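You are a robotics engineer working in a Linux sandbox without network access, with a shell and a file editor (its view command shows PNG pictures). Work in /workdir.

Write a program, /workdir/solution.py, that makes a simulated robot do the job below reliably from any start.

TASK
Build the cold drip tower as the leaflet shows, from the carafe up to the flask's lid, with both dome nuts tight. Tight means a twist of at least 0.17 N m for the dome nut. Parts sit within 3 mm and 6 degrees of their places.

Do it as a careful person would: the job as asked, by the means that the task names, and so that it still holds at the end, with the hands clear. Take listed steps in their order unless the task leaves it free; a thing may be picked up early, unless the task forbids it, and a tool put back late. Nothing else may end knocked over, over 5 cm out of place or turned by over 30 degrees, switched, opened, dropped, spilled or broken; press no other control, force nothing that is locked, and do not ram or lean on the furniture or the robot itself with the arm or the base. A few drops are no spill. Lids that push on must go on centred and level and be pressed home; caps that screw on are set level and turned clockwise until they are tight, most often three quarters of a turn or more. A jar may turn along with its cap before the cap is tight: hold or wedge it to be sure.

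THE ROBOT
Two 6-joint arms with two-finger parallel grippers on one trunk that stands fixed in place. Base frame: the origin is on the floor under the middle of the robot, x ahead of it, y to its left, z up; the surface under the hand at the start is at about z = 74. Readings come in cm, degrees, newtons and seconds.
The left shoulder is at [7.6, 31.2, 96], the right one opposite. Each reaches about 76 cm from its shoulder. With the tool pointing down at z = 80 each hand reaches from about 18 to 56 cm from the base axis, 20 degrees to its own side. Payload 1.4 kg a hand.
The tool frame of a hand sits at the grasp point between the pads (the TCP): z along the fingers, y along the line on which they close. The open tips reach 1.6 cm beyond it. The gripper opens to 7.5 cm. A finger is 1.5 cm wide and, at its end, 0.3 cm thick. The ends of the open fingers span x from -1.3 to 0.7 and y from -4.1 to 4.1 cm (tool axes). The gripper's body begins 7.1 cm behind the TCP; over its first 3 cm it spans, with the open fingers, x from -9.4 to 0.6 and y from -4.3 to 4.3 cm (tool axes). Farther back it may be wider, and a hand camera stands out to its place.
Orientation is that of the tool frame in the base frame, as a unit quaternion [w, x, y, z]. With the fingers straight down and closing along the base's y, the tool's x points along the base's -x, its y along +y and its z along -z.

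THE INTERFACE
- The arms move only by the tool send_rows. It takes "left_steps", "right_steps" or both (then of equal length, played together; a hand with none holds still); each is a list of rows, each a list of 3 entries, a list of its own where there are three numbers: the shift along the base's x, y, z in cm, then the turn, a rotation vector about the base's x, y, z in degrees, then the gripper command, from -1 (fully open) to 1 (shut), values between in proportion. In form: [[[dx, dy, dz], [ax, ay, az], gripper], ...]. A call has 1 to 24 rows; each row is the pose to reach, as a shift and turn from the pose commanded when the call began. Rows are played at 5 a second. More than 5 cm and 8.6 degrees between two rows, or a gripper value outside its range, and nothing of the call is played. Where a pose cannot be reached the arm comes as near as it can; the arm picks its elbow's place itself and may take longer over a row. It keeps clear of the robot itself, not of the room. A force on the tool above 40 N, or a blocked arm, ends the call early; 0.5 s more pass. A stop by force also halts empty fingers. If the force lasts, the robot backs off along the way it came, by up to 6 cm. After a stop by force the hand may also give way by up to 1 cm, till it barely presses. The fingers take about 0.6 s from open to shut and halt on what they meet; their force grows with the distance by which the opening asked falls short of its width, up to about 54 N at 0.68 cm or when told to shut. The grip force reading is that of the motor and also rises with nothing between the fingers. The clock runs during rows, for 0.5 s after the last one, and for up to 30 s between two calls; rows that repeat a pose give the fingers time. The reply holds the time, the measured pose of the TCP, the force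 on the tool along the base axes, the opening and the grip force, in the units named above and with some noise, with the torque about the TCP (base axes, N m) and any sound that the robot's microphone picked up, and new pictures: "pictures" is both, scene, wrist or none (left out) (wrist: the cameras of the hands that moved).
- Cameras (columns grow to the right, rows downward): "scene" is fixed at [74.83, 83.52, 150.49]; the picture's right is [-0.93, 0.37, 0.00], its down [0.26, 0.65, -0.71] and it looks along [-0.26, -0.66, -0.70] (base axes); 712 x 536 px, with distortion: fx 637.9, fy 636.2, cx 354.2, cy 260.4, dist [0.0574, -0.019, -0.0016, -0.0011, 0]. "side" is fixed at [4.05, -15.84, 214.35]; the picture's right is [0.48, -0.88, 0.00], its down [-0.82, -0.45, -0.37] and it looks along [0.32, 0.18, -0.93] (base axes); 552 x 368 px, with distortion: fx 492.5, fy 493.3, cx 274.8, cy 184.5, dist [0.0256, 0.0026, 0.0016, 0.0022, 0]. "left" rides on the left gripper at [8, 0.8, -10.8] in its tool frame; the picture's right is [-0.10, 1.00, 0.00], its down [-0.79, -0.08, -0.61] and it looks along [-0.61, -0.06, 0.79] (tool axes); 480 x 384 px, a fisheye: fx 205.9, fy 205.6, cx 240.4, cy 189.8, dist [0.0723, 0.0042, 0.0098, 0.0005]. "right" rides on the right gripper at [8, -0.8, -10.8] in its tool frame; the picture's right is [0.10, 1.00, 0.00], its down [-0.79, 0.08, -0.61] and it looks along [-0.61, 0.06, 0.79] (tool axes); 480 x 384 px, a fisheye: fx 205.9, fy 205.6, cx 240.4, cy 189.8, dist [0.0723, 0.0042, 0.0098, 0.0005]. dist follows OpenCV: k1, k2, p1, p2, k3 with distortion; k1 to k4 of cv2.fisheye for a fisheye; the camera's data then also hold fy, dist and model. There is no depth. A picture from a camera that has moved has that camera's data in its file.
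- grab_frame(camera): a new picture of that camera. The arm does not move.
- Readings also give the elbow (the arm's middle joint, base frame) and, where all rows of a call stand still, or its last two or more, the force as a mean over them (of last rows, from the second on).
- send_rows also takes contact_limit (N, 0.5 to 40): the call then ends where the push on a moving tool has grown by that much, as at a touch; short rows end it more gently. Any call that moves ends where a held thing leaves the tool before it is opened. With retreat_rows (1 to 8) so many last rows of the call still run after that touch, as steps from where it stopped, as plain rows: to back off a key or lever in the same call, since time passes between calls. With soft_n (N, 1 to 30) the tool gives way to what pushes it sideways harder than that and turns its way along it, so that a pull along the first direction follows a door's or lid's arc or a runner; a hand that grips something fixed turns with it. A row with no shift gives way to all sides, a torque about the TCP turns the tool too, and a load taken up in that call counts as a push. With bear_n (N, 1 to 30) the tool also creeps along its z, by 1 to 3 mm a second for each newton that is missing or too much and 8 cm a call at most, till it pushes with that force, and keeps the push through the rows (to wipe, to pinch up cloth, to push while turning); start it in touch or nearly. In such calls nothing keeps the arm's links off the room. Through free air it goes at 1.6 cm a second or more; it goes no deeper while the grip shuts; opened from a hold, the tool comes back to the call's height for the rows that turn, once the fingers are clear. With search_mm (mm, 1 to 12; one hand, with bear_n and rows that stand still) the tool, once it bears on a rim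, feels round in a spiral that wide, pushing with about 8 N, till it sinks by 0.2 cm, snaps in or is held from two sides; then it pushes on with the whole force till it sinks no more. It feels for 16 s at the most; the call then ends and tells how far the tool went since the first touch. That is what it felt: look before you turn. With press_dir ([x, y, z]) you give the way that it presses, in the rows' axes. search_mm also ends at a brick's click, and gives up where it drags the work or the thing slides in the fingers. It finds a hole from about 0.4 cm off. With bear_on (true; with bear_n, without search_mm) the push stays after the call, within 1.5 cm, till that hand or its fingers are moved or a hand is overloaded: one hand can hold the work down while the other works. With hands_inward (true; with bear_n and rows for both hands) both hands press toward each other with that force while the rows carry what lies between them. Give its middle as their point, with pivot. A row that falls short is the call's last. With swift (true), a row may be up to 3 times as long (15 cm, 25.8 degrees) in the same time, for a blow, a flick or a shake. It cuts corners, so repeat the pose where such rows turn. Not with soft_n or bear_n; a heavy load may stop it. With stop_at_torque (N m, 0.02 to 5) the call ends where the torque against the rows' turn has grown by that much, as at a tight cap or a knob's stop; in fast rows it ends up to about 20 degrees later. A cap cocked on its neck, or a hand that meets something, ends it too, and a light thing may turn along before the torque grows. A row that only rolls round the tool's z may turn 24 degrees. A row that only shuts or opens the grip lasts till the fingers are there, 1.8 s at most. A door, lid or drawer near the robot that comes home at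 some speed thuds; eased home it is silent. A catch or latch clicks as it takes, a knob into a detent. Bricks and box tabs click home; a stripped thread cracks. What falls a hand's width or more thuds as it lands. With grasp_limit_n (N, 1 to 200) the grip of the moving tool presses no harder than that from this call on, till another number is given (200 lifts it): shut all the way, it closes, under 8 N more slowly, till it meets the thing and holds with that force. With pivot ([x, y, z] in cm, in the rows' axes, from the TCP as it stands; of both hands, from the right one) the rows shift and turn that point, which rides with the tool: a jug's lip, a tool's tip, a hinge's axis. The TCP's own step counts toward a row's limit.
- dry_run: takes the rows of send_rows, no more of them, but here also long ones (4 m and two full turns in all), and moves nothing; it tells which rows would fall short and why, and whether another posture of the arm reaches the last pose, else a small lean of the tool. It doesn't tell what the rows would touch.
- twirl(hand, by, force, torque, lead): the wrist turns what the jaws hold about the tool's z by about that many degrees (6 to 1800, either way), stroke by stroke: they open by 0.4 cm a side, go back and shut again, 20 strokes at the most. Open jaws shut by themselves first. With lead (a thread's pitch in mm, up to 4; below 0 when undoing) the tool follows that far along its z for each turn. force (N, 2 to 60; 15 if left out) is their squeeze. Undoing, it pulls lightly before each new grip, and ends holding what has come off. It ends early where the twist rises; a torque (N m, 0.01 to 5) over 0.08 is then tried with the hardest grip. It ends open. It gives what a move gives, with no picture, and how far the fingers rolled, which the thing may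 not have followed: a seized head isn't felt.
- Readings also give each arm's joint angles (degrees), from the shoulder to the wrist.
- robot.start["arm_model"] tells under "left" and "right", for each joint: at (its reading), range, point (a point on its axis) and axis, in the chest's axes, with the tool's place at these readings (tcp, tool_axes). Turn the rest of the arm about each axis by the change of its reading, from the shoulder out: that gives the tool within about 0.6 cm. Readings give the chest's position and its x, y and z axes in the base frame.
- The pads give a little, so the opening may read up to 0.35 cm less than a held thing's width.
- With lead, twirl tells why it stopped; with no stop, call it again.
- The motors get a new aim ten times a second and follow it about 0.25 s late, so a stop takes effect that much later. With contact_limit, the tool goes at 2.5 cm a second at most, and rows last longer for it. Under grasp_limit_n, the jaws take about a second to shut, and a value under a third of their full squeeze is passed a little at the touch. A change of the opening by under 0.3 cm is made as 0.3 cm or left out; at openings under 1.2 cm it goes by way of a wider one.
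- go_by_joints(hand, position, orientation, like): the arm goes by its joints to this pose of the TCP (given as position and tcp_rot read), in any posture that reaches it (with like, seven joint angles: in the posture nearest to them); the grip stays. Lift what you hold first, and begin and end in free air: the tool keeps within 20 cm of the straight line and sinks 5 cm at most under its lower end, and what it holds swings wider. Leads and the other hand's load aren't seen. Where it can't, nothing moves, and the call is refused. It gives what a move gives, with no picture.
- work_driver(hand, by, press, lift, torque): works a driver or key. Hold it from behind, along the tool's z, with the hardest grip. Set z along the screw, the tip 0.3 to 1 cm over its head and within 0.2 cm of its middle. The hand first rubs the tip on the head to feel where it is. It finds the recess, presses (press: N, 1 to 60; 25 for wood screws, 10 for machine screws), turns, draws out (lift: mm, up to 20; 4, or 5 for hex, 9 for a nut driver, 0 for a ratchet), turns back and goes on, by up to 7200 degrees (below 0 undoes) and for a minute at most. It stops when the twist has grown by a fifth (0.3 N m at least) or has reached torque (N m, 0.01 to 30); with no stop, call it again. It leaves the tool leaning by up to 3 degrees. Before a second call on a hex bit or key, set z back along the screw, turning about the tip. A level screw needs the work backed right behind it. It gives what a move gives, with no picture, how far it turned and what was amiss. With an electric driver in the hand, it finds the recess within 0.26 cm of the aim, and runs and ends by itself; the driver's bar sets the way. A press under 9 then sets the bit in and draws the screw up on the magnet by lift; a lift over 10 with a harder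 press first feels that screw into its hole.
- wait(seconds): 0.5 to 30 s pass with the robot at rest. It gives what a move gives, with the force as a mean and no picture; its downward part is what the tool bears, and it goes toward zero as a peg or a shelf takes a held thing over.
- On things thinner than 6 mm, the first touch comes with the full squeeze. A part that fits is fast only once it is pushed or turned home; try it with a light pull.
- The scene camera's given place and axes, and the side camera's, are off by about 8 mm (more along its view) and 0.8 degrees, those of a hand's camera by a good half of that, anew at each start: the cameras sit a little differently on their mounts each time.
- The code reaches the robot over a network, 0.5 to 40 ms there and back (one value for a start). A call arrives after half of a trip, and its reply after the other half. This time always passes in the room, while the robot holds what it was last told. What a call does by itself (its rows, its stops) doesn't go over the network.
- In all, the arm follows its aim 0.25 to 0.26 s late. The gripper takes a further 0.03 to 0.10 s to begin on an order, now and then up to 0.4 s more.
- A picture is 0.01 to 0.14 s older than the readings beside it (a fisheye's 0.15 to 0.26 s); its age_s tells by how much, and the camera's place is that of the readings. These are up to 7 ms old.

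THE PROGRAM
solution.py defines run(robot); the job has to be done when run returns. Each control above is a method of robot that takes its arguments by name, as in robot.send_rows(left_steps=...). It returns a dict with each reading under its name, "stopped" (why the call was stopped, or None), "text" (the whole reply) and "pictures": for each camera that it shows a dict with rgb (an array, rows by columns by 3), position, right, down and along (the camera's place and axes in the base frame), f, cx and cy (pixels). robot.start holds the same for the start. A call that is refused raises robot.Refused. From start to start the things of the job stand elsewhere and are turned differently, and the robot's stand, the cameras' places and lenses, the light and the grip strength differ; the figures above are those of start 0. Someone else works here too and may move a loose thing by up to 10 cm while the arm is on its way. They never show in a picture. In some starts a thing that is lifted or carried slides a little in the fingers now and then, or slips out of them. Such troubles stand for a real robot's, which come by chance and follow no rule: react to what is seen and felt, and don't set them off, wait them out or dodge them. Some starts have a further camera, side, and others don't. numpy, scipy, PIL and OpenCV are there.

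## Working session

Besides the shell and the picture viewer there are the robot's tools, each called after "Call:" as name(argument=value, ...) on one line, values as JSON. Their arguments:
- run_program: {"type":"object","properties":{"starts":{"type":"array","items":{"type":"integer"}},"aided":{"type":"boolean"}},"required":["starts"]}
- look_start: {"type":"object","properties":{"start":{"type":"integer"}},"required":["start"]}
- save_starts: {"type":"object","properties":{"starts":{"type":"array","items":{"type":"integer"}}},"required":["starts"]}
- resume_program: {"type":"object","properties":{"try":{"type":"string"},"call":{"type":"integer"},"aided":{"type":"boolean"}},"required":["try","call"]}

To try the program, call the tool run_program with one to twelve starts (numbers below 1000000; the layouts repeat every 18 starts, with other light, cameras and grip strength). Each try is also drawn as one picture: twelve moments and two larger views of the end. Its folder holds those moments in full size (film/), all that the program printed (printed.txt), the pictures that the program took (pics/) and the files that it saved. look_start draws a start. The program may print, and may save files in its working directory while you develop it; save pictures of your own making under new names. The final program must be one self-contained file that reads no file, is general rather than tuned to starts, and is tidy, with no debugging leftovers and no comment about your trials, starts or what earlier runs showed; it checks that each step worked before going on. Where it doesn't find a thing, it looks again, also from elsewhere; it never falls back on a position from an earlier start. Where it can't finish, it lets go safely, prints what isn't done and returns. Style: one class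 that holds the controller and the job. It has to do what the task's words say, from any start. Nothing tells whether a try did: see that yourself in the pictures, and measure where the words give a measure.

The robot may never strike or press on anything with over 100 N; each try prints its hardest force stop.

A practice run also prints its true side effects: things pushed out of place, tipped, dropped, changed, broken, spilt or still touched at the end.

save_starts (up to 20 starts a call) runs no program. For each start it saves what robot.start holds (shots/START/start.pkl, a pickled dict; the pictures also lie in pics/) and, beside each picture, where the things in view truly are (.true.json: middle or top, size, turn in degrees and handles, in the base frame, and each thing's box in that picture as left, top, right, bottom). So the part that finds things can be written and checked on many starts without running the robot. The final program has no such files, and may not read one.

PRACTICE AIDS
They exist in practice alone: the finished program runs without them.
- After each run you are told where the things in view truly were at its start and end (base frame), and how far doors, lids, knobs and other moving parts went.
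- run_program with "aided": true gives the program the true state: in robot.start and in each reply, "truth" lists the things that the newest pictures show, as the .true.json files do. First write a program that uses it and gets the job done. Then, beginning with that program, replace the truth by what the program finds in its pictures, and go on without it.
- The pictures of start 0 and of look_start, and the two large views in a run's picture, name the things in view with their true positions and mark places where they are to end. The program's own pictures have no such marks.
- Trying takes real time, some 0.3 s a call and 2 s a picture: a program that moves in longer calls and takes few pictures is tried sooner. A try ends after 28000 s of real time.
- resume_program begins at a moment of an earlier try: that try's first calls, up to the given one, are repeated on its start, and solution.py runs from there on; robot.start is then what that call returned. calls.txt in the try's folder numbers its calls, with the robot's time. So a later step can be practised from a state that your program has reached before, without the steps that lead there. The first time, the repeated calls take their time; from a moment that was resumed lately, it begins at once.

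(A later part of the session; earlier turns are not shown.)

```bash
cd /workdir && cat dev/vision.py
```

```text
from geo import *
from shapes import *

# ---------------------------------------------------------------- pictures

EDGE_NOISE, EDGE_BIAS, EDGES_THAT_COUNT = 0.7, 0.2, 50


def camera_pose(picture):
    u, _, vt = np.linalg.svd(np.array([picture['right'], picture['down'], picture['along']], float).T)
    return pose(u @ vt, picture['position'])


def make_view(picture, eye, cast):
    """A hand camera's picture with its log brightness and chroma; eye is the camera's pose."""
    rgb = picture['rgb'].astype(np.float32)
    log = np.log(cv2.GaussianBlur(rgb, (0, 0), 0.7) + 6)
    tone = np.dstack([np.log(rgb.mean(2) + 12), log[..., 0] - log[..., 1] - cast[0], log[..., 2] - log[..., 1] - cast[1]])
    return Record(rgb=rgb, tone=tone.astype(np.float32), eye=eye, f=np.array([picture['f'], picture['fy']]),
                  c=np.array([picture['cx'], picture['cy']]), k=np.asarray(picture['dist'], float))


def pixels(view, points):
    q = (points - view.eye[:3, 3]) @ view.eye[:3, :3]
    r = np.hypot(q[..., 0], q[..., 1]) + 1e-9
    t = np.arctan2(r, q[..., 2])
    bent = t * np.polyval(np.r_[view.k[::-1], 1.0], t * t)
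    return q[..., :2] * (bent / r)[..., None] * view.f + view.c


def sample(image, uv):
    uv = np.asarray(uv, np.float32)
    return cv2.remap(image, uv[..., 0], uv[..., 1], cv2.INTER_LINEAR, borderMode=cv2.BORDER_REPLICATE)


def in_picture(view, uv, border=3):
    u, v = uv[..., 0], uv[..., 1]
    height, width = view.rgb.shape[:2]
    inside = (u > border) & (u < width - 1 - border) & (v > border) & (v < height - 1 - border)
    return inside & (np.hypot(u - view.c[0], v - view.c[1]) < 1.12 * view.f[0])


def table_chroma(view):
    """The chroma of the bare table, which is the brighter part of the area ahead."""
    uv = pixels(view, np.array(list(itertools.product(range(32, 72, 2), range(-16, 36, 2), [TABLE]))))
    tone = sample(view.tone, uv[in_picture(view, uv)][None])[0]
    return np.median(tone[tone[:, 0] > np.median(tone[:, 0]), 1:], 0)


def crosses(solid, eye, ends):
    """Which of the segments from the eye to the ends pass through a solid."""
    ray = ends - eye
    if solid.kind == 'hull':
        rate, depth = ray @ solid.planes[:, :3].T, solid.planes[:, :3] @ eye + solid.planes[:, 3]
        t = -depth / np.where(np.abs(rate) < 1e-9, 1e-9, rate)
        entering = rate < -1e-9
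        return np.maximum(np.where(entering, t, 0).max(1), 0) < np.minimum(np.where(entering, 1, t).min(1), 1)
    dz = np.where(np.abs(ray[:, 2]) < 1e-9, 1e-9, ray[:, 2])
    ta, tb = (solid.z0 - eye[2]) / dz, (solid.z1 - eye[2]) / dz
    lo, hi = np.maximum(np.minimum(ta, tb), 0), np.minimum(np.maximum(ta, tb), 1)
    slope = (solid.r1 - solid.r0) / (solid.z1 - solid.z0)
    r, dr, e = solid.r0 + slope * (eye[2] - solid.z0), slope * dz, eye[:2] - solid.at
    a, b, c = (ray[:, :2] ** 2).sum(1) - dr * dr, ray[:, :2] @ e - r * dr, e @ e - r * r
    a = np.where(np.abs(a) < 1e-9, 1e-9, a)
    if solid.kind == 'band':
        root = np.sqrt(np.maximum(b * b - a * c, 0))
        t = np.stack([-b - root, -b + root]) / a
        return (root > 0) & ((t > lo) & (t < hi)).any(0)
    t = np.stack([lo, hi, np.clip(-b / a, lo, np.maximum(lo, hi))])
    return (lo < hi) & ((a * t * t + 2 * b * t + c).min(0) < 0)


def hidden(eye, points, things, glass=False):
    """Which of the points the things hide from the eye, or else which of them lie behind their glass."""
    rays = unit(points - eye)
    ends, blocked = points - 0.12 * rays, np.zeros(len(points), bool)
    for thing in things:
        offset = middle_of(thing) - eye
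        along = np.clip(rays @ offset, 0, np.linalg.norm(points - eye, axis=1))
        if not (np.linalg.norm(offset - along[:, None] * rays, axis=1) < thing.shape.size).any():
            continue
        back = inverse(thing.T)
        local_eye, local_ends = apply(back, eye), apply(back, ends)
        for solid in thing.shape.solids:
            if solid.colour == 'glass' if glass else solid.opaque:
                blocked |= crosses(solid, local_eye, local_ends)
    return blocked


def solid_edges(solid, eye, step):
    """Candidate edges of a solid in its own frame: points, tangents, points within the material, and which are creases."""
    out = []

    def ring(r, z, within, crease):
        count = int(np.clip(2 * np.pi * r / step, 12, 72))
        a = (np.arange(count) + 0.5) * 2 * np.pi / count + np.arctan2(*(eye[:2] - solid.at)[::-1])
        radial, centre = np.stack([np.cos(a), np.sin(a), 0 * a], 1), np.append(solid.at, 0)
        tangents = radial[:, [1, 0, 2]] * [-1, 1, 0]
        out.append((centre + z * UP + r * radial, tangents, centre + within[1] * UP + within[0] * radial, crease))

    def line(a, b, within, crease=False):
        count = int(np.clip(round(norm(b - a) / step), 1, 40))
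        points = a + np.outer((np.arange(count) + 0.5) / count, b - a)
        out.append((points, np.tile(unit(b - a), (count, 1)), np.tile(within, (count, 1)), crease))

    if solid.kind == 'hull':
        for a, b, upper in solid.lines:
            line(a, b, np.append(solid.middle[:2], a[2] - 0.01) if upper else solid.middle, upper and eye[2] > a[2] + 2)
    elif solid.kind == 'bore':
        ring(solid.r0, solid.z0, (solid.r0 + 0.2, solid.z0), True)
    else:
        e = eye[:2] - solid.at
        steepness = (eye[2] - solid.z1) / (norm(e) + 1e-9) if solid.flat else 0
        if solid.kind == 'band':
            for z in (solid.z0, solid.z1):
                ring(solid.r0, z, (solid.r0, solid.middle[2]), True)
        else:
            ring(solid.r1, solid.z1, (0, solid.z1 if steepness > 0.35 else solid.middle[2]), steepness > 0.35)
            if steepness < 0.9:
                ring(solid.r0, solid.z0, (0, solid.middle[2]), False)
        cosine = (solid.r0 + (solid.r1 - solid.r0) * (eye[2] - solid.z0) / (solid.z1 - solid.z0)) / (norm(e) + 1e-9)
        if abs(cosine) < 0.95 and steepness < 0.9:
            for sign in (-1, 1):
                radial = toward(heading(e) + sign * np.degrees(np.arccos(cosine)))
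                line(np.append(solid.at, solid.z0) + solid.r0 * radial, np.append(solid.at, solid.z1) + solid.r1 * radial, solid.middle)
    points, tangents, within = (np.vstack([o[i] for o in out]) for i in range(3))
    return points, tangents, within, np.concatenate([np.full(len(o[0]), o[3]) for o in out])


def outline_of(view, thing, spacing=3.0):
    """A thing's contours and creases in its own frame, with tangents, outward directions, colours and weights."""
    eye = apply(inverse(thing.T), view.eye[:3, 3])
    found = []
    for solid in thing.shape.solids:
        step = spacing * solid.spacing * max(norm(solid.middle - eye), 8.0) / view.f[0]
        points, tangents, within, crease = solid_edges(solid, eye, step)
        outward = unit(np.cross(points - eye, tangents))
        outward *= np.where(((within - points) * outward).sum(1) > 0, -1, 1)[:, None]
        beside = eye + 3 * (points - eye + outward * np.linalg.norm(points - eye, axis=1)[:, None] * 0.5 / view.f[0])
        keep = np.ones(len(points), bool)
        for other in thing.shape.solids:
            if other.kind in ('cone', 'hull') and other.colour == solid.colour:
                keep &= ~crosses(other, eye, beside)
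        keep |= crease
        found.append((points[keep], tangents[keep], outward[keep], np.tile(COLOURS[solid.colour], (keep.sum(), 1)),
                      np.full(keep.sum(), 0.2 if solid.colour == 'glass' else 1.0)))
    return [np.concatenate(column) for column in zip(*found)]


def carried(T, outline):
    return [apply(T, outline[0]), outline[1] @ T[:3, :3].T, outline[2] @ T[:3, :3].T, *outline[3:]]


def project(view, T, outline):
    """An outline at pose T as edges in the picture, with their normals and their motion per cm."""
    points, tangents, outward, colours, weights = carried(T, outline)
    uv = pixels(view, points)
    rate = (pixels(view, points[:, None] + 0.01 * np.eye(3)) - uv[:, None]).transpose(0, 2, 1) * 100
    normal = unit(np.einsum('nij,nj->ni', rate, tangents)[:, ::-1] * [1, -1])
    normal *= np.sign(np.einsum('ni,nij,nj->n', normal, rate, outward))[:, None]
    return Record(points=points, uv=uv, normal=normal, rate=rate, colours=colours, weights=weights)


def seen_outline(view, thing, others, spacing=3.0):
    outline = outline_of(view, thing, spacing)
    points = apply(thing.T, outline[0])
    keep = in_picture(view, pixels(view, points))
    keep[keep] = ~hidden(view.eye[:3, 3], points[keep], [thing, *others])
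    outline[4][hidden(view.eye[:3, 3], points, others, glass=True)] *= 0.2
    return [column[keep] for column in outline]


def twist_rate(edges, origin):
    """How the edges move in the picture per unit of twist about the origin."""
    return np.concatenate([edges.rate, np.radians(np.cross((edges.points - origin)[:, None, :], edges.rate))], -1)


def likeness(tone, colours):
    """How well tones fit materials."""
    miss = ((tone[..., 1:] - colours[..., :2]) / colours[..., 2:4]) ** 2
    light = np.maximum(np.maximum(colours[..., 4] - tone[..., 0], tone[..., 0] - colours[..., 5]), 0) / 0.3
    return 1 / (1 + (0.25 * (miss[..., 0] + miss[..., 1]) + light * light) ** 2)


def edge_score(view, inside, outside, colours):
    inner, outer = sample(view.tone, inside), sample(view.tone, outside)
    step = (inner - outer) ** 2
    contrast = step[..., 0] + 5 * (step[..., 1] + step[..., 2])
    return contrast / (contrast + 0.04) * (0.15 + 0.85 * likeness(inner, colours)) * (1 - 0.4 * likeness(outer, colours))


def search(view, edges, rate, count=1500):
    """The mix of the rate's columns, each about one at the most, that lays the edges best on the picture."""
    pick = np.linspace(0, len(edges.uv) - 1, min(len(edges.uv), 140)).astype(int)
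    uv, normal, colours, weights, rate = (a[pick].astype(np.float32) for a in (edges.uv, edges.normal, edges.colours, edges.weights, rate))
    width = float(np.sqrt((rate ** 2).sum((1, 2)).mean()))
    random = np.random.default_rng(0)
    best = np.zeros((1, 6), np.float32)
    for scale, keep in ((1.15, 30), (0.4, 12), (0.16, 5), (0.06, 1)):
        trials = np.repeat(best, count // len(best), 0)
        trials = np.vstack([best, trials + scale * random.standard_normal(trials.shape)]).astype(np.float32)
        moved = uv + (trials @ rate.reshape(-1, 6).T).reshape(len(trials), -1, 2)
        reach = normal * float(np.clip(0.25 * width * scale, 1.3, 3.5))
        score = edge_score(view, moved - reach, moved + reach, colours)
        score = (score * in_picture(view, moved)) @ weights / weights.sum() - 0.003 * (trials ** 2).sum(1)
        best = trials[np.argsort(-score)[:keep]]
        count = max(count // 2, 200)
        if width * scale < 1.5:
            break
    return best[0]


def find_edges(view, edges, reach):
    """How far along its normal the picture shows each edge, and how clearly."""
    steps = np.arange(-reach - 1, reach + 1.01, 0.5)
    line = edges.uv[:, None] + steps[:, None] * edges.normal[:, None]
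    side = edges.normal[:, None, ::-1] * [0.8, -0.8]
    profile = (sample(view.rgb, line - side) + sample(view.rgb, line) + sample(view.rgb, line + side)) / 3
    slope = profile[:, 2:] - profile[:, :-2]
    grey = slope.mean(2, keepdims=True)
    slope = np.sqrt(grey[..., 0] ** 2 + 4 * ((slope - grey) ** 2).mean(2))
    strength = slope / (0.5 * profile[:, 1:-1].mean(2) + 25)
    middle = steps[2:-2]
    peak = (slope[:, 1:-1] >= slope[:, :-2]) & (slope[:, 1:-1] > slope[:, 2:])
    fits = 0.3 + 0.7 * likeness(sample(view.tone, line[:, 2:-2] - 1.5 * edges.normal[:, None]), edges.colours[:, None])
    clear = strength[:, 1:-1] ** 2 / (strength[:, 1:-1] ** 2 + 0.01) * fits * peak
    index = np.argmax(clear * np.exp(-0.5 * (middle / (0.8 * reach)) ** 2), 1)
    rows = np.arange(len(index))
    a, b, c = (slope[rows, index + i] for i in range(3))
    return middle[index] + 0.25 * np.clip((a - c) / np.minimum(a - 2 * b + c, -1e-6), -1, 1), clear[rows, index]


def fit(view, start, covariance, outline_at):
    """Lays an outline on the picture, beginning at a pose whose twist has this covariance.

    Gives the pose, the share of the edges that were found, and the picture's evidence on the twist in information form;
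    None where too little of the outline is in view."""
    outline = outline_at(start)
    if outline[4].sum() < 10:
        return None
    covariance = covariance + 1e-8 * np.eye(6)
    root = np.linalg.cholesky(covariance)
    edges = project(view, start, outline)
    twist = root @ search(view, edges, twist_rate(edges, start[:3, 3]) @ root)
    prior = np.zeros((7, 7))
    prior[:6, :6], prior[6, 6] = np.linalg.inv(covariance), EDGE_BIAS ** -2
    estimate = np.append(twist, 0.0)
    for reach, renew in ((3, True), (2.5, False), (2, True), (1.5, False)):
        T = twisted(start, estimate[:6])
        outline = outline_at(T) if renew else outline
        if outline[4].sum() < 10:
            return None
        edges = project(view, T, outline)
        offset, clear = find_edges(view, edges, reach)
        rows = np.c_[np.einsum('ni,nij->nj', edges.normal, twist_rate(edges, T[:3, 3])), np.ones(len(offset))]
        offset = offset + rows[:, :6] @ estimate[:6]
        for width in (reach, reach / 2, max(reach / 3, 0.7)):
            weight = clear * np.sqrt(edges.weights) / (1 + ((offset - rows @ estimate) / width) ** 2) ** 2
            weight *= min(1.0, EDGES_THAT_COUNT / (weight.sum() + 1e-9)) / EDGE_NOISE ** 2
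            information, evidence = (rows.T * weight) @ rows, (rows.T * weight) @ offset
            estimate = np.linalg.solve(information + prior, evidence)
    found = (np.abs(offset - rows @ estimate) < 0.8) * np.minimum(clear / 0.4, 1)
    link = information[:6, 6] / (information[6, 6] + prior[6, 6])
    tint = likeness(sample(view.tone, np.stack([edges.uv - depth * edges.normal for depth in (1.5, 3.5)])), edges.colours).max(0)
    return Record(T=twisted(start, estimate[:6]), count=edges.weights.sum(), share=np.average(found, weights=edges.weights),
                  tint=np.average(tint, weights=edges.weights), extent=norm(edges.uv.std(0)),
                  information=information[:6, :6] - np.outer(link, information[6, :6]), evidence=evidence[:6] - link * evidence[6])


def fit_thing(view, thing, covariance, others, squash=np.eye(4)):
    def outline_at(T):
        points, *rest = seen_outline(view, Record(T=T @ squash, shape=thing.shape), others)
        return [apply(squash, points), *rest]

    return fit(view, thing.T, covariance, outline_at)


def fit_mount(view, mount, gap):
    """Where the camera truly sits on the hand, from the outline of the fingers."""
    spread = lever(-mount[:3, 3]) @ np.diag([0.4, 0.4, 0.45, 0.3, 0.3, 0.3])
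    result = fit(Record(**{**vars(view), 'eye': mount}), np.eye(4), spread @ spread.T, lambda T: finger_outline(gap))
    return inverse(result.T) @ mount


def covered(view, things):
    """A mask of the picture's border and of what these things fill in it."""
    grid = np.dstack(np.meshgrid(np.arange(view.rgb.shape[1]), np.arange(view.rgb.shape[0])))
    mask = (~in_picture(view, grid)).astype(np.uint8)
    for thing in things:
        for solid in thing.shape.solids:
            points = apply(thing.T, solid.skin)
            points = points[unit(points - view.eye[:3, 3]) @ view.eye[:3, 2] > 0.2]
            if solid.opaque and solid.kind != 'band' and len(points) > 3:
                cv2.fillConvexPoly(mask, cv2.convexHull(pixels(view, points).round().astype(np.int32)), 1)
    return mask


def scan(view, name, rests, cells, step, mask):
    """Tries a shape in each of these resting poses at each cell of the table. Gives the best distinct poses with their scores."""
    shape, foot, scored = SHAPES[name], view.eye[:3, 3] * [1, 1, 0], []
    cells = cells[sample(mask, pixels(view, cells + UP)[None])[0] == 0] if shape.size < 8 else cells
    cells = cells[(unit(cells - view.eye[:3, 3]) @ view.eye[:3, 2] > 0.4) & (np.linalg.norm(cells - view.eye[:3, 3], axis=1) < 75)]
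    if not len(cells):
        return []
    radial = unit((cells - foot) * [1, 1, 0])
    frames = np.stack([radial, np.cross(UP, radial), 0 * radial + UP], 1).astype(np.float32)
    distance = np.linalg.norm((cells - foot)[:, :2], axis=1)
    rings = (np.arctan2(distance, view.eye[2, 3] - TABLE) / 0.2).astype(int)
    for ring, rest in itertools.product(np.unique(rings), rests):
        chosen = np.flatnonzero(rings == ring)
        model = Record(T=shifted(rest, foot + [distance[chosen].mean(), 0, TABLE]), shape=shape)
        outline = outline_of(view, model)
        index = np.flatnonzero(~hidden(view.eye[:3, 3], apply(model.T, outline[0]), [model]) & (outline[4] > 0.5))
        points, _, outward, colours, _ = (column[index[np.linspace(0, len(index) - 1, 40).astype(int)]] for column in outline)
        inside, outside = (pixels(view, apply(rest, points + sign * 0.55 * step * outward) @ frames[chosen] + cells[chosen, None])
                           for sign in (-1, 1))
        open_ = (sample(mask, inside) | sample(mask, outside)) == 0
        score = (edge_score(view, inside, outside, colours) * open_).sum(1) / (0.7 * open_.sum(1) + 12)
        scored += [(score[k], pose(frames[chosen[k]].T, cells[chosen[k]]) @ rest, rest) for k in np.argsort(-score)[:40]]
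    best = []
    for score, T, rest in sorted(scored, key=lambda pair: -pair[0]):
        if all(norm(apply(T, shape.middle) - apply(other, shape.middle)) > 2.5 * step for _, other, _ in best):
            best.append((score, T, rest))
            if len(best) == 10:
                break
    return best
```

```bash
cd /workdir && sed -n 1,300p dev/plan.py
```

```text
from geo import *
from arm import *
from shapes import *

# ---------------------------------------------------------------- clearances and routes

# The room that each solid of a hand (tips, shanks, roots, body, camera), the arm and a held thing need for close work.
ROOM_NEEDED = np.array([0.15, 0.15, 0.35, 0.35, 0.6, 0.6, 0.7, 0.7, 0.9, 0.9, 0.9, 1.2, 0.5])
MARGIN_NEEDED = 3.0
ROUTE_GAP, TIGHT_GAP = 2.5, 1.4
STAND_FRONT = 17.5
ROBOT = [box((-40, STAND_FRONT), (-45, 45), (0, 87))] + [box((-6, 11), (y - 6, y + 6), (0, 104)) for y in (-30, 30)]


def tray_frame(tray):
    """A tray's pose with x pointing away from the robot."""
    return pose(yaw(wrap(heading(tray.T[:3, 1]), 90)), tray.T[:3, 3])


def room_round(tray):
    """The robot's stand and shoulders, and the leaflet and the wall that border on the right-hand tray."""
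    leaflet = [(x - 0.085 * y, y, z) for x, z in ((22, 0), (32, 40), (50, 0), (50, 40)) for y in (-35, 23)]
    wall = itertools.product((-80, 80), (-60, -25), (-74, 120))
    return ROBOT + [hull(apply(tray_frame(tray), leaflet)), hull(apply(tray_frame(tray), list(wall)))]


def ridges_of(trays):
    """Balls along the trays' rims, and along the ribs of the right-hand one on which the shelves lie."""
    points = [np.zeros((0, 3))]
    for tray in trays:
        corners = np.array([[1, 1, 1], [-1, 1, 1], [-1, -1, 1], [1, -1, 1]]) * (tray.shape.outer.corners.max(0) - 0.3)
        points += [apply(tray.T, np.linspace(corners[k - 1], corners[k], 40)) for k in range(4)]
    for tray, x, y in itertools.product(trays[1:], RIB_PAIRS, (-RIB_SPAN, RIB_SPAN)):
        points.append(apply(tray_frame(tray), np.linspace([x - 2.7, y, RIB_TOP - 0.3], [x + 2.7, y, RIB_TOP - 0.3], 9)))
    return np.pad(np.vstack(points), ((0, 0), (0, 1)), constant_values=0.3)


def balls_of(things, swell=0.0):
    return np.vstack([np.zeros((0, 4))] + [np.c_[apply(t.T, t.shape.balls[:, :3]), t.shape.balls[:, 3] + swell] for t in things])


def arm_balls(side, T, gap):
    """Balls that stand for an arm and its hand as the other arm's obstacle."""
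    hand = hand_shape(side, round(gap))
    points = np.vstack([hand.corners, hand.balls[::5, :3]])
    balls = [np.c_[apply(T, points), np.full(len(points), 2.5)]]
    joints = posture(side, T)
    if joints is not None:
        centres, radii = link_balls(joints)
        balls.append(np.c_[centres, radii + 2.5])
    return np.vstack(balls)


def depth_in(planes, points):
    """About how far each point lies outside a convex solid, or outside each of a stack of them."""
    return (planes[..., :3] @ points.T + planes[..., 3:]).max(-2)


def clearances(side, T, gap, scene, load=None):
    """How far each solid of the hand, the arm and the load are from all obstacles, and the joints from their limits."""
    balls, room = scene.balls, scene.room
    joints = posture(side, T) and posture(side, twisted(T, -error_rates(side, T) @ scene.errors[side]))
    gaps = np.full(len(ROOM_NEEDED), 9.0)
    if joints is None or joints.margin < 0:
        return -gaps, -90.0
    hand = hand_shape(side, round(gap, 1))
    local = apply(inverse(T), balls[:, :3])
    near = (np.abs(local - hand.middle) < np.array([13, 10, 13]) + balls[:, 3:]).all(1)
    if near.any():
        gaps[:-2] = (depth_in(hand.planes, local[near]) - balls[near, 3]).min(1)
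    corners = apply(T, hand.corners)
    centres, radii = link_balls(joints)
    free = np.min([corners[:, 2] - TABLE - TRAY_FLOOR] + [depth_in(solid.planes, corners) for solid in room], 0)
    np.minimum.at(gaps, hand.owners, free)
    gaps[-2] = min([(depth_in(solid.planes, centres[2:]) - radii[2:]).min() for solid in room] + [9.0])
    if len(balls):
        gaps[-2] = min(gaps[-2], ((cdist(centres, balls[:, :3]) - balls[:, 3]).min(1) - radii).min())
    if load is not None:
        outer, corners = load.shape.outer, apply(T @ load.grip, load.shape.outer.corners)
        gaps[-1] = min([corners[:, 2].min() - TABLE - TRAY_FLOOR] + [depth_in(solid.planes, corners).min() for solid in room])
        if len(balls):
            gaps[-1] = min(gaps[-1], (depth_in(outer.planes, apply(inverse(load.grip), local)) - balls[:, 3]).min())
    return gaps, joints.margin


def ease(side, stations, scene):
    """How comfortable the worst of these (pose, finger gap) pairs is: 1 will just do, 3 is plenty."""
    worst = 3.0
    for T, gap in stations:
        gaps, margin = clearances(side, T, gap, scene)
        worst = min(worst, (gaps / ROOM_NEEDED).min(), margin / MARGIN_NEEDED)
        if worst < 0:
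            break
    return worst


def pose_distance(A, B):
    return norm(A[:3, 3] - B[:3, 3]) + 8 * norm(A[:3, :3] - B[:3, :3])


def way_out(T, room_at, needed):
    """The nearest pose in the open that a straight move up or back reaches from T, or T itself."""
    gap, margin = room_at(T)
    back, ways = -toward(azimuth_of(T)), []
    for direction in (UP, unit(2 * UP + back), unit(UP + back), unit(UP + 3 * back), back):
        for distance in np.arange(0, 20, 0.75):
            here, free = room_at(shifted(T, distance * direction))
            if here < min(gap - 0.15, 1.0) or free < min(margin - 0.5, MARGIN_NEEDED):
                break
            if here >= needed + 0.2:
                ways.append(distance * direction)
                break
    return shifted(T, min(ways, key=norm, default=0))


def find_route(start, goal, room_at, needed, random):
    """Poses that lead from the start to the goal in straight legs; room_at gives a pose's clearance and joint margin."""
    ends = [(T, *room_at(T)) for T in (start, goal)]

    def fits(T):
        gap, margin = room_at(T)
        return (gap >= min([needed] + [g - 0.15 + 0.25 * max(norm(T[:3, 3] - E[:3, 3]) - 1, 0) for E, g, _ in ends])
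                and margin >= min([MARGIN_NEEDED] + [m - 0.5 for _, _, m in ends if m > 0]))

    def free(A, B):
        steps = steps_between(A, B, 1.5, 5)[:-1]
        return all(fits(T) for T in steps[2::5] + steps)

    if free(start, goal):
        return [goal]
    trees = [[start]], [[goal]]
    whole = twist_between(start, goal)
    for attempt in range(900):
        T = twisted(start, whole * np.clip(random.uniform(-0.4, 1.4), 0, 1))
        spread = random.uniform(0.2, 1 + attempt / 150)
        step = random.standard_normal(5) * [7, 7, 6, 18, 12] * spread
        T = pose(yaw(step[3]) @ T[:3, :3] @ turn([0, step[4], 0]), T[:3, 3] + step[:3] + spread * np.array([-2, 0, 4]))
        if not fits(T):
            continue
        joined = []
        for tree in trees:
            nearest = sorted(tree, key=lambda branch: pose_distance(branch[-1], T))[:2]
            joined.append(next((branch + [T] for branch in tree[:1] + nearest if free(branch[-1], T)), None))
            tree += [joined[-1]] if joined[-1] else []
        if all(joined):
            path, route = joined[0] + joined[1][-2::-1], []
            while len(path) > 1:
                path = path[next(k for k in range(len(path) - 1, 0, -1) if k == 1 or free(path[0], path[k])):]
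                route.append(path[0])
            return route
    return None


def eased_steps(poses, strides):
    """Rows along a path that slow down at its ends and corners."""
    rows = []
    for A, B, stride in zip(poses, poses[1:], np.broadcast_to(strides, len(poses) - 1)):
        twist = twist_between(A, B)
        count = max(1, int(np.ceil(1.5 * max(norm(twist[:3]) / stride, norm(twist[3:]) / 8))))
        rows += [twisted(A, twist * t * t * (3 - 2 * t)) for t in np.arange(1, count + 1) / count]
    return rows


# ---------------------------------------------------------------- how each part is handled


def handling(width, heights, tilts, squeeze, entry, rise=1.0, slack=1.4, short=0.0, press=0.0, along=0.1):
    """The fingertips reach down to one of these heights on a part, where it is so wide, and lean by one of the tilts.

    The part first touches its seat when it is entry above it. The fingers bring it to within short, press it, open by
    slack and rise. With a slack below zero they hold it from within."""
    return Record(width=width, heights=heights, tilts=tilts, squeeze=squeeze, entry=entry, rise=rise, short=short, press=press,
                  along=along, inside=slack < 0, released=min(OPEN, width + slack), opened=min(OPEN, width + (2.2 if slack > 0 else slack)))


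HANDLING = dict(
    carafe=handling(5.84, (3.2,), (45, 40, 52, 33), 20, 0.55),
    collar=handling(5.0, (0.7,), (36, 42, 30, 24), 20, 0.9),
    shelf=handling(2.7, (-0.65, -0.45), (27, 30, 23, 33, 36), 200, 1.0, rise=3.0, slack=-1.9),
    beaker=handling(5.6, (3.6,), (45, 40, 52, 33), 20, 1.2),
    filter=handling(1.38, (3.2,), (26, 32, 20), 20, 5.5, rise=3.5, slack=0.6),
    dish=handling(5.8, (0.7,), (36, 42, 30, 24), 20, 0.65, short=0.25),
    spacer=handling(1.58, (6.0, 4.5), (45, 52, 38, 60), 15, 1.0),
    nut=handling(2.4, (0.35,), (36, 42, 30), 20, 1.0, short=0.65),
    valve=handling(4.96, (2.5,), (40, 46, 33), 25, 2.17),
    seal=handling(4.42, (1.35,), (38, 44, 32), 5, 1.46, short=1.1),
    flask=handling(5.78, (5.0, 3.6), (48, 55, 42), 35, 1.9, press=10),
    lid=handling(1.56, (1.8,), (44, 49, 38), 35, 0.65, press=5))
SHELF_END = handling(5.78, (0.1, 0.4), (30, 38, 20, 46, 52, 58, 10), 200, 1.0, rise=3.0, along=-7.3)
ANY_TILT = (36, 27, 45, 18, 9, 0, -6, -12, 54, 63, 72)

# Fingers that spread in a shelf's hole hold it firmly only while they are so deep in it that their gap stays under this.
DEEP_GAP = 2.78

# The leaflet: each part, what it sits on, on which rod, and how high.
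LEAFLET = (('carafe', 'base', 0, BASE_TOP - 0.55), ('collar', 'carafe', 0, 7.69), ('shelf', 'base', 0, SLEEVE_TOP),
           ('beaker', 'shelf', 0, 0.0), ('filter', 'beaker', 0, 1.68), ('dish', 'beaker', 0, 6.54),
           ('spacer', 'base', 1, SLEEVE_TOP + 1.2), ('spacer', 'base', -1, SLEEVE_TOP + 1.2), ('shelf', 'base', 0, SLEEVE_TOP + 11.7),
           ('nut', 'base', 1, SLEEVE_TOP + 12.9), ('nut', 'base', -1, SLEEVE_TOP + 12.9), ('valve', 'shelf', 0, -0.97),
           ('seal', 'valve', 0, 2.6), ('flask', 'seal', 0, 0.3), ('lid', 'flask', 0, 8.85))
HARDEST_PRESS, BASE_LIFT, LONGEST_LEAD, ROD_OPENING = 28.0, 5.3, 4.8, 5.5
FINGERTIP = np.array([0.65, 0, 1.62])
SPINS = [pose(yaw(angle)) for angle in np.arange(0, 360, 7.5)]


def next_step(tower):
    """The leaflet's step that follows on this much of the tower."""
    name, on, rod, height = LEAFLET[len(tower) - 1]
    entry = ROD_TOP - height if on == 'base' and name != 'carafe' else HANDLING[name].entry
    return Record(name=name, support=[thing for thing in tower if thing.name == on][-1],
                  offset=np.array([rod * ROD_SPAN, 0, height]), entry=entry, short=HANDLING[name].short,
                  leans=((entry - 2.4, entry + 1.6), (0, 10 * (name == 'shelf'))), footing=np.zeros(2))


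def step_aside(name, T, lean=0):
    """The step that stands a part here for the time being; it may be let go leaning on its edge."""
    footing = np.minimum(SHAPES[name].outer.corners[:, :2].max(0), RIB_SPAN)
    return Record(name=name, support=Record(T=T), offset=np.zeros(3), entry=1.5, short=0.3, leans=((0,), (lean,)), footing=footing)


def place_of(step):
    return pose(yaw(heading(step.support.T[:3, 0])), apply(step.support.T, step.offset))


def hovering(step, T, height):
    """The tool's pose that has a part so high over its place, from the pose T that has it there.

    Round the tops of the rods a shelf leans about its long axis, which leaves its holes in line and adds to the reach."""
    place, lean, axis = place_of(step), np.interp(height, *step.leans), toward(azimuth_of(T) + 90)
    if not step.footing.any():
        axis = place[:3, 0] * np.sign(place[:3, 0] @ axis)
    edge = norm(axis @ place[:3, 1::-1] * step.footing) * np.sin(np.radians(abs(lean)))
    return raised(about(place[:3, 3], -lean * axis) @ T, height + edge)


def makeshifts(name):
    """The ways to hold a part that serve for moving it to a handier place."""
    if name == 'shelf':
        return [SHELF_END, Record(**{**vars(HANDLING[name]), 'heights': (-0.5, 0.1), 'tilts': (27, 18, 34, 41)})]
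    return [Record(**{**vars(HANDLING[name]), 'tilts': ANY_TILT})]


def trust(how, height, tilt):
    """How far a grip can be relied on, on the scale of comfort: a shelf tips on fingers that are steep or shallow in it."""
    return np.interp(tilt, (30, 33, 39, 45), (3, 0.8, 0.4, 0.25)) * (1 if height < -0.3 else 0.2) if how.inside else 3.0


def fingertips_at(point, azimuth, tilt):
    axes = tool_axes(azimuth, tilt)
    return pose(axes, point - axes @ FINGERTIP)


def grasp_frame(how, height, tilt):
    """The tool's pose in a part's frame, coming from the part's -x."""
    along = how.along + np.interp(tilt, (-12, 0, 18, 30, 55, 90), (-0.85, -0.6, -0.25, 0, 0, 0.7))
    return fingertips_at([0.032 * tilt - 0.85 if how.inside else along, 0, height], 0, tilt)


def standoff(thing, grasp):
    """The pose above a grasp from which the fingertips just clear the thing."""
    axis = thing.T[:3, 2] if thing.name == 'shelf' else UP
    top = (apply(thing.T, thing.shape.outer.corners) @ axis).max()
    return shifted(grasp, (top + 2.8 - grasp[:3, 3] @ axis) * axis)


def backed(T, distance):
    return shifted(T, -distance * toward(azimuth_of(T)))


def leaving(thing, how, T):
    """The poses by which a hand withdraws from a part that it has let go."""
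    up = raised(T, how.rise)
    return [up] if how is SHELF_END else [up, backed(up, min(thing.shape.radius, 3) + 2.5)]


def pick_stations(thing, how, grasp):
    above = standoff(thing, grasp)
    return [(grasp, how.width)] * how.inside + [(T, how.opened) for T in (grasp, (grasp + above) / 2, above, raised(grasp, 4.5))]


def seat_stations(thing, how, T, step):
    way_down = [hovering(step, T, height) for height in np.linspace(step.entry + 2, step.short, 2 + int(step.entry / 2))]
    way_off = way_down[-1:] + leaving(thing, how, way_down[-1])
    return [(A, how.released) for A in way_off[:1]] + [(A, how.width) for A in way_down] + [(A, how.released) for A in way_off[1:]]


def best_pose(side, candidates, stations_of, scene):
    """The most comfortable of these tool poses, with a liking for those that point away from the shoulder."""
    best = -9.0, None
    aside = [abs(wrap(azimuth_of(T) - heading(T[:3, 3] - SHOULDERS[side]))) / 90 + abs(T[2, 1]) for T in candidates]
    for k in np.argsort(aside):
        if aside[k] < 1.2 and 3 - aside[k] > best[0]:
            score = ease(side, stations_of(candidates[k]), scene)
            score -= aside[k] * np.clip(score - 1, 0.1, 1)
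            best = max(best, (score, candidates[k]), key=lambda pair: pair[0])
    return best


def seat_pose(side, thing, how, grip, step, scene):
    """The best pose of the tool that puts a thing, which it holds at this grip, in its place."""
```

```bash
cd /workdir && sed -n 300,530p dev/plan.py
```

```text
    """The best pose of the tool that puts a thing, which it holds at this grip, in its place."""
    candidates = [place_of(step) @ spin @ inverse(grip) for spin in (SPINS if thing.shape.round else SPINS[::24])]
    return best_pose(side, candidates, lambda T: seat_stations(thing, how, T, step), scene)


def grasps_on(thing, hows, sides, scene):
    """The ways in which these hands can take a thing where it lies, the best first."""
    options = []
    for how, side in itertools.product(hows, sides):
        across = max(abs(heading(thing.T[:3, 3] - SHOULDERS[side])) - 40, 0) / 50
        for (rank, tilt), (level, height) in itertools.product(enumerate(how.tilts), enumerate(how.heights)):
            grasps = [thing.T @ spin @ grasp_frame(how, height, tilt) for spin in (SPINS[::24] if how is SHELF_END else SPINS)]
            for choice in [grasps] if thing.shape.round else [[T] for T in grasps]:
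                picking, T = best_pose(side, choice, lambda T: pick_stations(thing, how, T), scene)
                if picking > 0:
                    options.append(Record(thing=thing, how=how, side=side, grasp=inverse(thing.T) @ T,
                                          picking=min(picking, trust(how, height, tilt)), dislike=0.1 * rank + 0.4 * level + across))
    return sorted(options, key=lambda option: option.dislike - min(option.picking, 2))


def plan_transfer(options, step, scene):
    """The one of these grasps that best suits both the thing where it lies and its place."""
    best = Record(score=-9.0, worst=-9.0)
    for option in options:
        if min(option.picking, 2) - option.dislike > best.score:
            seating, _ = seat_pose(option.side, option.thing, option.how, inverse(option.grasp), step, scene)
            worst = min(option.picking, seating)
            score = min(worst, 2) + 0.1 * max(option.picking, seating) - 0.3 - option.dislike * np.clip(worst, 0.2, 1)
            if score > best.score:
                best = Record(score=score, worst=worst, aside=None, **vars(option))
    return best


def on_table(corners, trays):
    """Whether these points lie over the table for certain: no nearer than the trays, and no farther out."""
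    known = np.vstack([apply(tray.T, tray.shape.outer.corners) for tray in trays])
    return (corners[:, :2] > known[:, :2].min(0)).all() and corners[:, 1].max() < known[:, 1].max()


def spots_for(thing, others, trays, vacated):
    """Free places where a part can stand for a while, the handiest first."""
    if thing.name in ('valve', 'flask'):
        return [home for name, home in vacated if name == thing.name]
    if thing.name == 'shelf':
        spots = [tray_frame(trays[1]) @ pose(yaw(90 + angle), [x, 0, RIB_TOP]) for x in RIB_PAIRS for angle in (0, 12, -12, 24, -24)]
    else:
        spots = [home for name, home in vacated if name not in ('valve', 'flask', 'shelf')]
        for cell in table_cells((26, -24), (64, 44), 3):
            corners = thing.shape.outer.corners + cell
            if on_table(corners - [2, 0, 0], trays) and min(beyond(tray, corners).min() for tray in trays) > 1:
                spots.append(pose(None, cell))
    points = balls_of(others)[:, :3]
    gaps = [beyond(body(thing.name, T), points).min() for T in spots]
    costs = [norm((T[:2, 3] - [42, 0]) * [1, 0.3]) - 2 * min(gap, 6) - 5 * (T[2, 3] > TABLE + 0.2) for T, gap in zip(spots, gaps)]
    return [spots[k] for k in np.argsort(costs, kind='stable') if gaps[k] > 1.5]


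def steps_aside(name, spots, leans):
    return [step_aside(name, spot, lean) for lean in leans for spot in spots[:150]]


def plan_relay(options, spots, sides, step, scene):
    """The grasp and the spot by which a part gets to where it can be taken for its step."""
    best, tries = Record(worst=0.0, aside=None), 0
    for aside in steps_aside(step.name, spots, (0, 12, -8, 24) if step.name == 'shelf' else (0,)):
        first = plan_transfer(options[:12], aside, scene)
        if first.worst > best.worst + 0.1:
            onward = grasps_on(body(step.name, aside.support.T), [HANDLING[step.name]], sides, scene)
            worst, tries = min(first.worst, plan_transfer(onward, step, scene).worst), tries + 1
            best = max(best, Record(**{**vars(first), 'worst': worst, 'aside': aside}), key=lambda plan: plan.worst)
        if best.worst > 1 or tries == 12:
            break
    return best


def plan_rake(shelf, spots, scene):
    """The hand, its pose with the shut fingertips in a shelf's hole, and the pull that draws the shelf toward the nearest spot."""
    side, hole = nearer_side(shelf.T[:3, 3]), apply(shelf.T, 0.55 * UP)
    pull = min(((spot[:3, 3] - hole) * [1, 1, 0] for spot in spots), key=norm, default=np.zeros(3))
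    pull = unit(pull) * min(norm(pull) + 1.5, 8) * (pull[0] < -1.5)
    poses = [fingertips_at(hole, heading(hole - SHOULDERS[side]), tilt) for tilt in range(36, 60, 2)]
    poses = [T for T in poses if ease(side, [(A, 0) for A in (T, raised(T, 3.5), shifted(T, pull))], scene) > 0.8]
    return Record(side=side, T=poses[0], pull=pull) if poses and pull.any() else None


def turning_pose(place, azimuth, tilt):
    return pose(yaw(azimuth), place[:3, 3]) @ grasp_frame(HANDLING['nut'], HANDLING['nut'].heights[0], tilt)


def free_swing(side, place, tilt, azimuths, scene):
    """Those of these azimuths, from the first on, through which the hand can swing round a nut."""
    def free(azimuth):
        return ease(side, [(raised(turning_pose(place, azimuth, tilt), h), HANDLING['nut'].opened) for h in (0.3, 0.9)], scene) > 1.3

    return list(itertools.takewhile(free, azimuths))


def widest_stroke(side, place, scene):
    """The tilt at which the hand can swing farthest round a nut, and the azimuths at which that swing begins and ends."""
    bearing, strokes = heading(place[:3, 3] - SHOULDERS[side]), [Record(tilt=36, first=0, last=0, span=0)]
    for tilt, bias in itertools.product((36, 44, 52, 28), (0, 30, -30)):
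        ends = [free_swing(side, place, tilt, bearing + np.arange(bias, sign * 71, sign * 5), scene) for sign in (1, -1)]
        strokes += [Record(tilt=tilt, first=ends[0][-1], last=ends[1][-1], span=int(ends[0][-1] - ends[1][-1]))] if ends[0] else []
    return max(strokes, key=lambda stroke: stroke.span)


def pressing_pose(side, point, gap, force, scene):
    """The best pose of the tool in which its fingertips can bear down on a point with this force, and its comfort."""
    def comfort(T):
        free = ease(side, [(T, gap), (raised(T, 2.5), gap)], scene)
        joints = free > 0 and posture(side, leaning_on(side, T, -force * UP))
        return min(free, joints.margin / (2 * MARGIN_NEEDED), 1.5) if joints else -9.0

    bearing = heading(point - SHOULDERS[side])
    T = max((fingertips_at(point, bearing + swerve, tilt) for tilt in range(24, 56, 5) for swerve in (0, 15, -15)), key=comfort)
    return comfort(T), T


def sides_for(step, scene):
    """The hands that can finish a step once they have the part."""
    if step.name != 'nut':
        return SIDES
    spans = {side: widest_stroke(side, place_of(step), scene).span for side in SIDES}
    return [side for side in SIDES if spans[side] >= 0.75 * max(spans.values())]


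# ---------------------------------------------------------------- where the tower is built


def site_comfort(site, parts, scene_of, to_beat=-9.0):
    """How comfortable the worst step of the leaflet is with the base at this site."""
    tower, worst = [body('base', site)], 1.5
    while len(tower) <= len(LEAFLET) and worst > to_beat:
        step = next_step(tower)
        thing = min((part for part in parts if part.name == step.name), key=lambda part: norm(part.T[:3, 3] - SHOULDERS['right']))
        parts = [part for part in parts if part is not thing]
        scene, place, how = scene_of(balls_of(tower + parts)), place_of(step), HANDLING[thing.name]
        side, best = nearer_side(thing.T[:3, 3]), -9.0
        if thing.name == 'nut':
            span, side = max((widest_stroke(side, place, scene).span, side) for side in SIDES)
            worst = min(worst, span / 100)
        if thing.name == 'seal':
            worst = min(worst, pressing_pose(side, place[:3, 3] + thing.shape.height * UP, 3.0, HARDEST_PRESS, scene)[0])
        for (rank, tilt), spin in itertools.product(enumerate(how.tilts), SPINS[:1] if thing.shape.round else SPINS[:24:3]):
            most = min(worst, 1.5 - 0.15 * rank, trust(how, how.heights[0], tilt))
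            if best < most:
                grip = inverse(spin @ grasp_frame(how, how.heights[0], tilt))
                best = max(best, min(seat_pose(side, thing, how, grip, step, scene)[0], most))
        if best > to_beat and beyond(tower[0], apply(thing.T, thing.shape.outer.corners)).min() < 8:
            direct = plan_transfer(grasps_on(thing, [how], SIDES, scene), step, scene).worst + 0.2
            relays = grasps_on(thing, makeshifts(thing.name), SIDES, scene) if direct < best else []
            best = min(best, max([direct] + [0.8 * min(option.picking, 1) for option in relays]))
        worst = min(worst, best)
        tower.append(body(thing.name, place))
    return worst


def sites_for(base, parts, trays):
    """Distinct places for the base that keep clear of the other things all the way there, the handiest first."""
    loose = balls_of(parts)[:, :3]
    points, sites, given = np.vstack([loose, ridges_of(trays)[:, :3]]), [], []
    for cell, angle in itertools.product(table_cells((35, -6), (50, 15), 0.75), range(-90, 90, 10)):
        rotation = wrap(angle - heading(base.T[:3, 0]), 180)
        site = pose(yaw(rotation) @ base.T[:3, :3], cell)
        gap = on_table(apply(site, base.shape.outer.corners) + [0.8, 0, 0], trays) and beyond(body('base', site), points).min()
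        if gap > 1.2:
            reach = max(norm((cell - SHOULDERS['right'])[:2]) - 48.5, 0)
            cost = np.hypot(cell[0] - 41 + 3 * abs(site[0, 0]), (cell[1] - 2) / 1.5) + reach + abs(rotation) / 20 - min(gap, 5)
            sites.append((cost, site))
    for _, site in sorted(sites, key=lambda pair: pair[0]):
        if all(pose_distance(site, T) > 1.4 for T in given):
            given.append(site)
            if all(beyond(body('base', T), loose).min() > 1.0 for T in steps_between(base.T, site, 3, 10)):
                yield site


def rod_pose(side, site, hold):
    """The tool's pose on a rod of the base at this site."""
    foot = apply(site, [hold.rod * ROD_SPAN, 0, 0])
    return pose(yaw(heading(foot - SHOULDERS[side]) + hold.swerve), foot) @ pose(tool_axes(0, hold.tilt), [0.4, 0, hold.height])


def lifting(side, T, share=1.0):
    """The command at which an arm takes this share of its lift on a rod; one that leads too far would count as blocked."""
    lead = norm(leaning_on(side, T, BASE_LIFT * UP)[:3, 3] - T[:3, 3])
    return leaning_on(side, T, share * BASE_LIFT * min(LONGEST_LEAD / lead, 1) * UP)


def plan_slide(base, site, scene):
    """How both hands can hold the rods to slide the base to this site, or None."""
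    sites = [base.T, twisted(base.T, twist_between(base.T, site) / 2), site]

    def comfort(side, hold, other=None):
        worst = 3.0
        for k, T in enumerate(sites):
            tool, balls = rod_pose(side, T, hold), [scene.balls, balls_of([body('base', T)])]
            balls += [arm_balls(OTHER[side], rod_pose(OTHER[side], T, other), ROD_OPENING)] if other else []
            stations = [(tool, ROD_OPENING)] + [(backed(tool, 4), ROD_OPENING)] * (k != 1)
            worst = min(worst, ease(side, stations, Record(**{**vars(scene), 'balls': np.vstack(balls)})))
            joints = worst > 0 and posture(side, lifting(side, raised(tool, 1)))
            if not joints:
                return -9.0
            worst = min(worst, joints.margin / MARGIN_NEEDED)
        return worst - hold.height / 25 - abs(hold.swerve) / 100

    best = 0.0, None
    for rod in (1, -1):
        options = {}
        for side, sign in OUTWARD.items():
            holds = [Record(rod=rod * sign, height=height, tilt=tilt, swerve=swerve)
                     for height, tilt, swerve in itertools.product((11, 17, 22), (56, 64, 72, 80), (0, 20, -20, 40, -40))]
            options[side] = sorted(((comfort(side, hold), hold) for hold in holds), key=lambda pair: -pair[0])[:12]
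        for (a, left), (b, right) in itertools.product(*options.values()):
            if min(a, b) > best[0]:
                score = min(comfort('left', left, right), comfort('right', right, left))
                best = max(best, (score, dict(left=left, right=right)), key=lambda pair: pair[0])
    return best[1]


def choose_site(base, parts, trays, scene_of):
    """A better site for the base and the holds that take it there, or None if it is best left where it stands."""
    comfort, choice = site_comfort(base.T, parts, scene_of), None
    for site in itertools.islice(sites_for(base, parts, trays), 40 * (comfort < 0.75)):
        to_beat = max(comfort + 0.1, 0)
        better = site_comfort(site, parts, scene_of, to_beat)
        holds = better > to_beat and plan_slide(base, site, scene_of(balls_of(parts)))
        if holds:
            comfort, choice = better, (site, holds)
        if comfort > 0.95:
            break
    return choice
```

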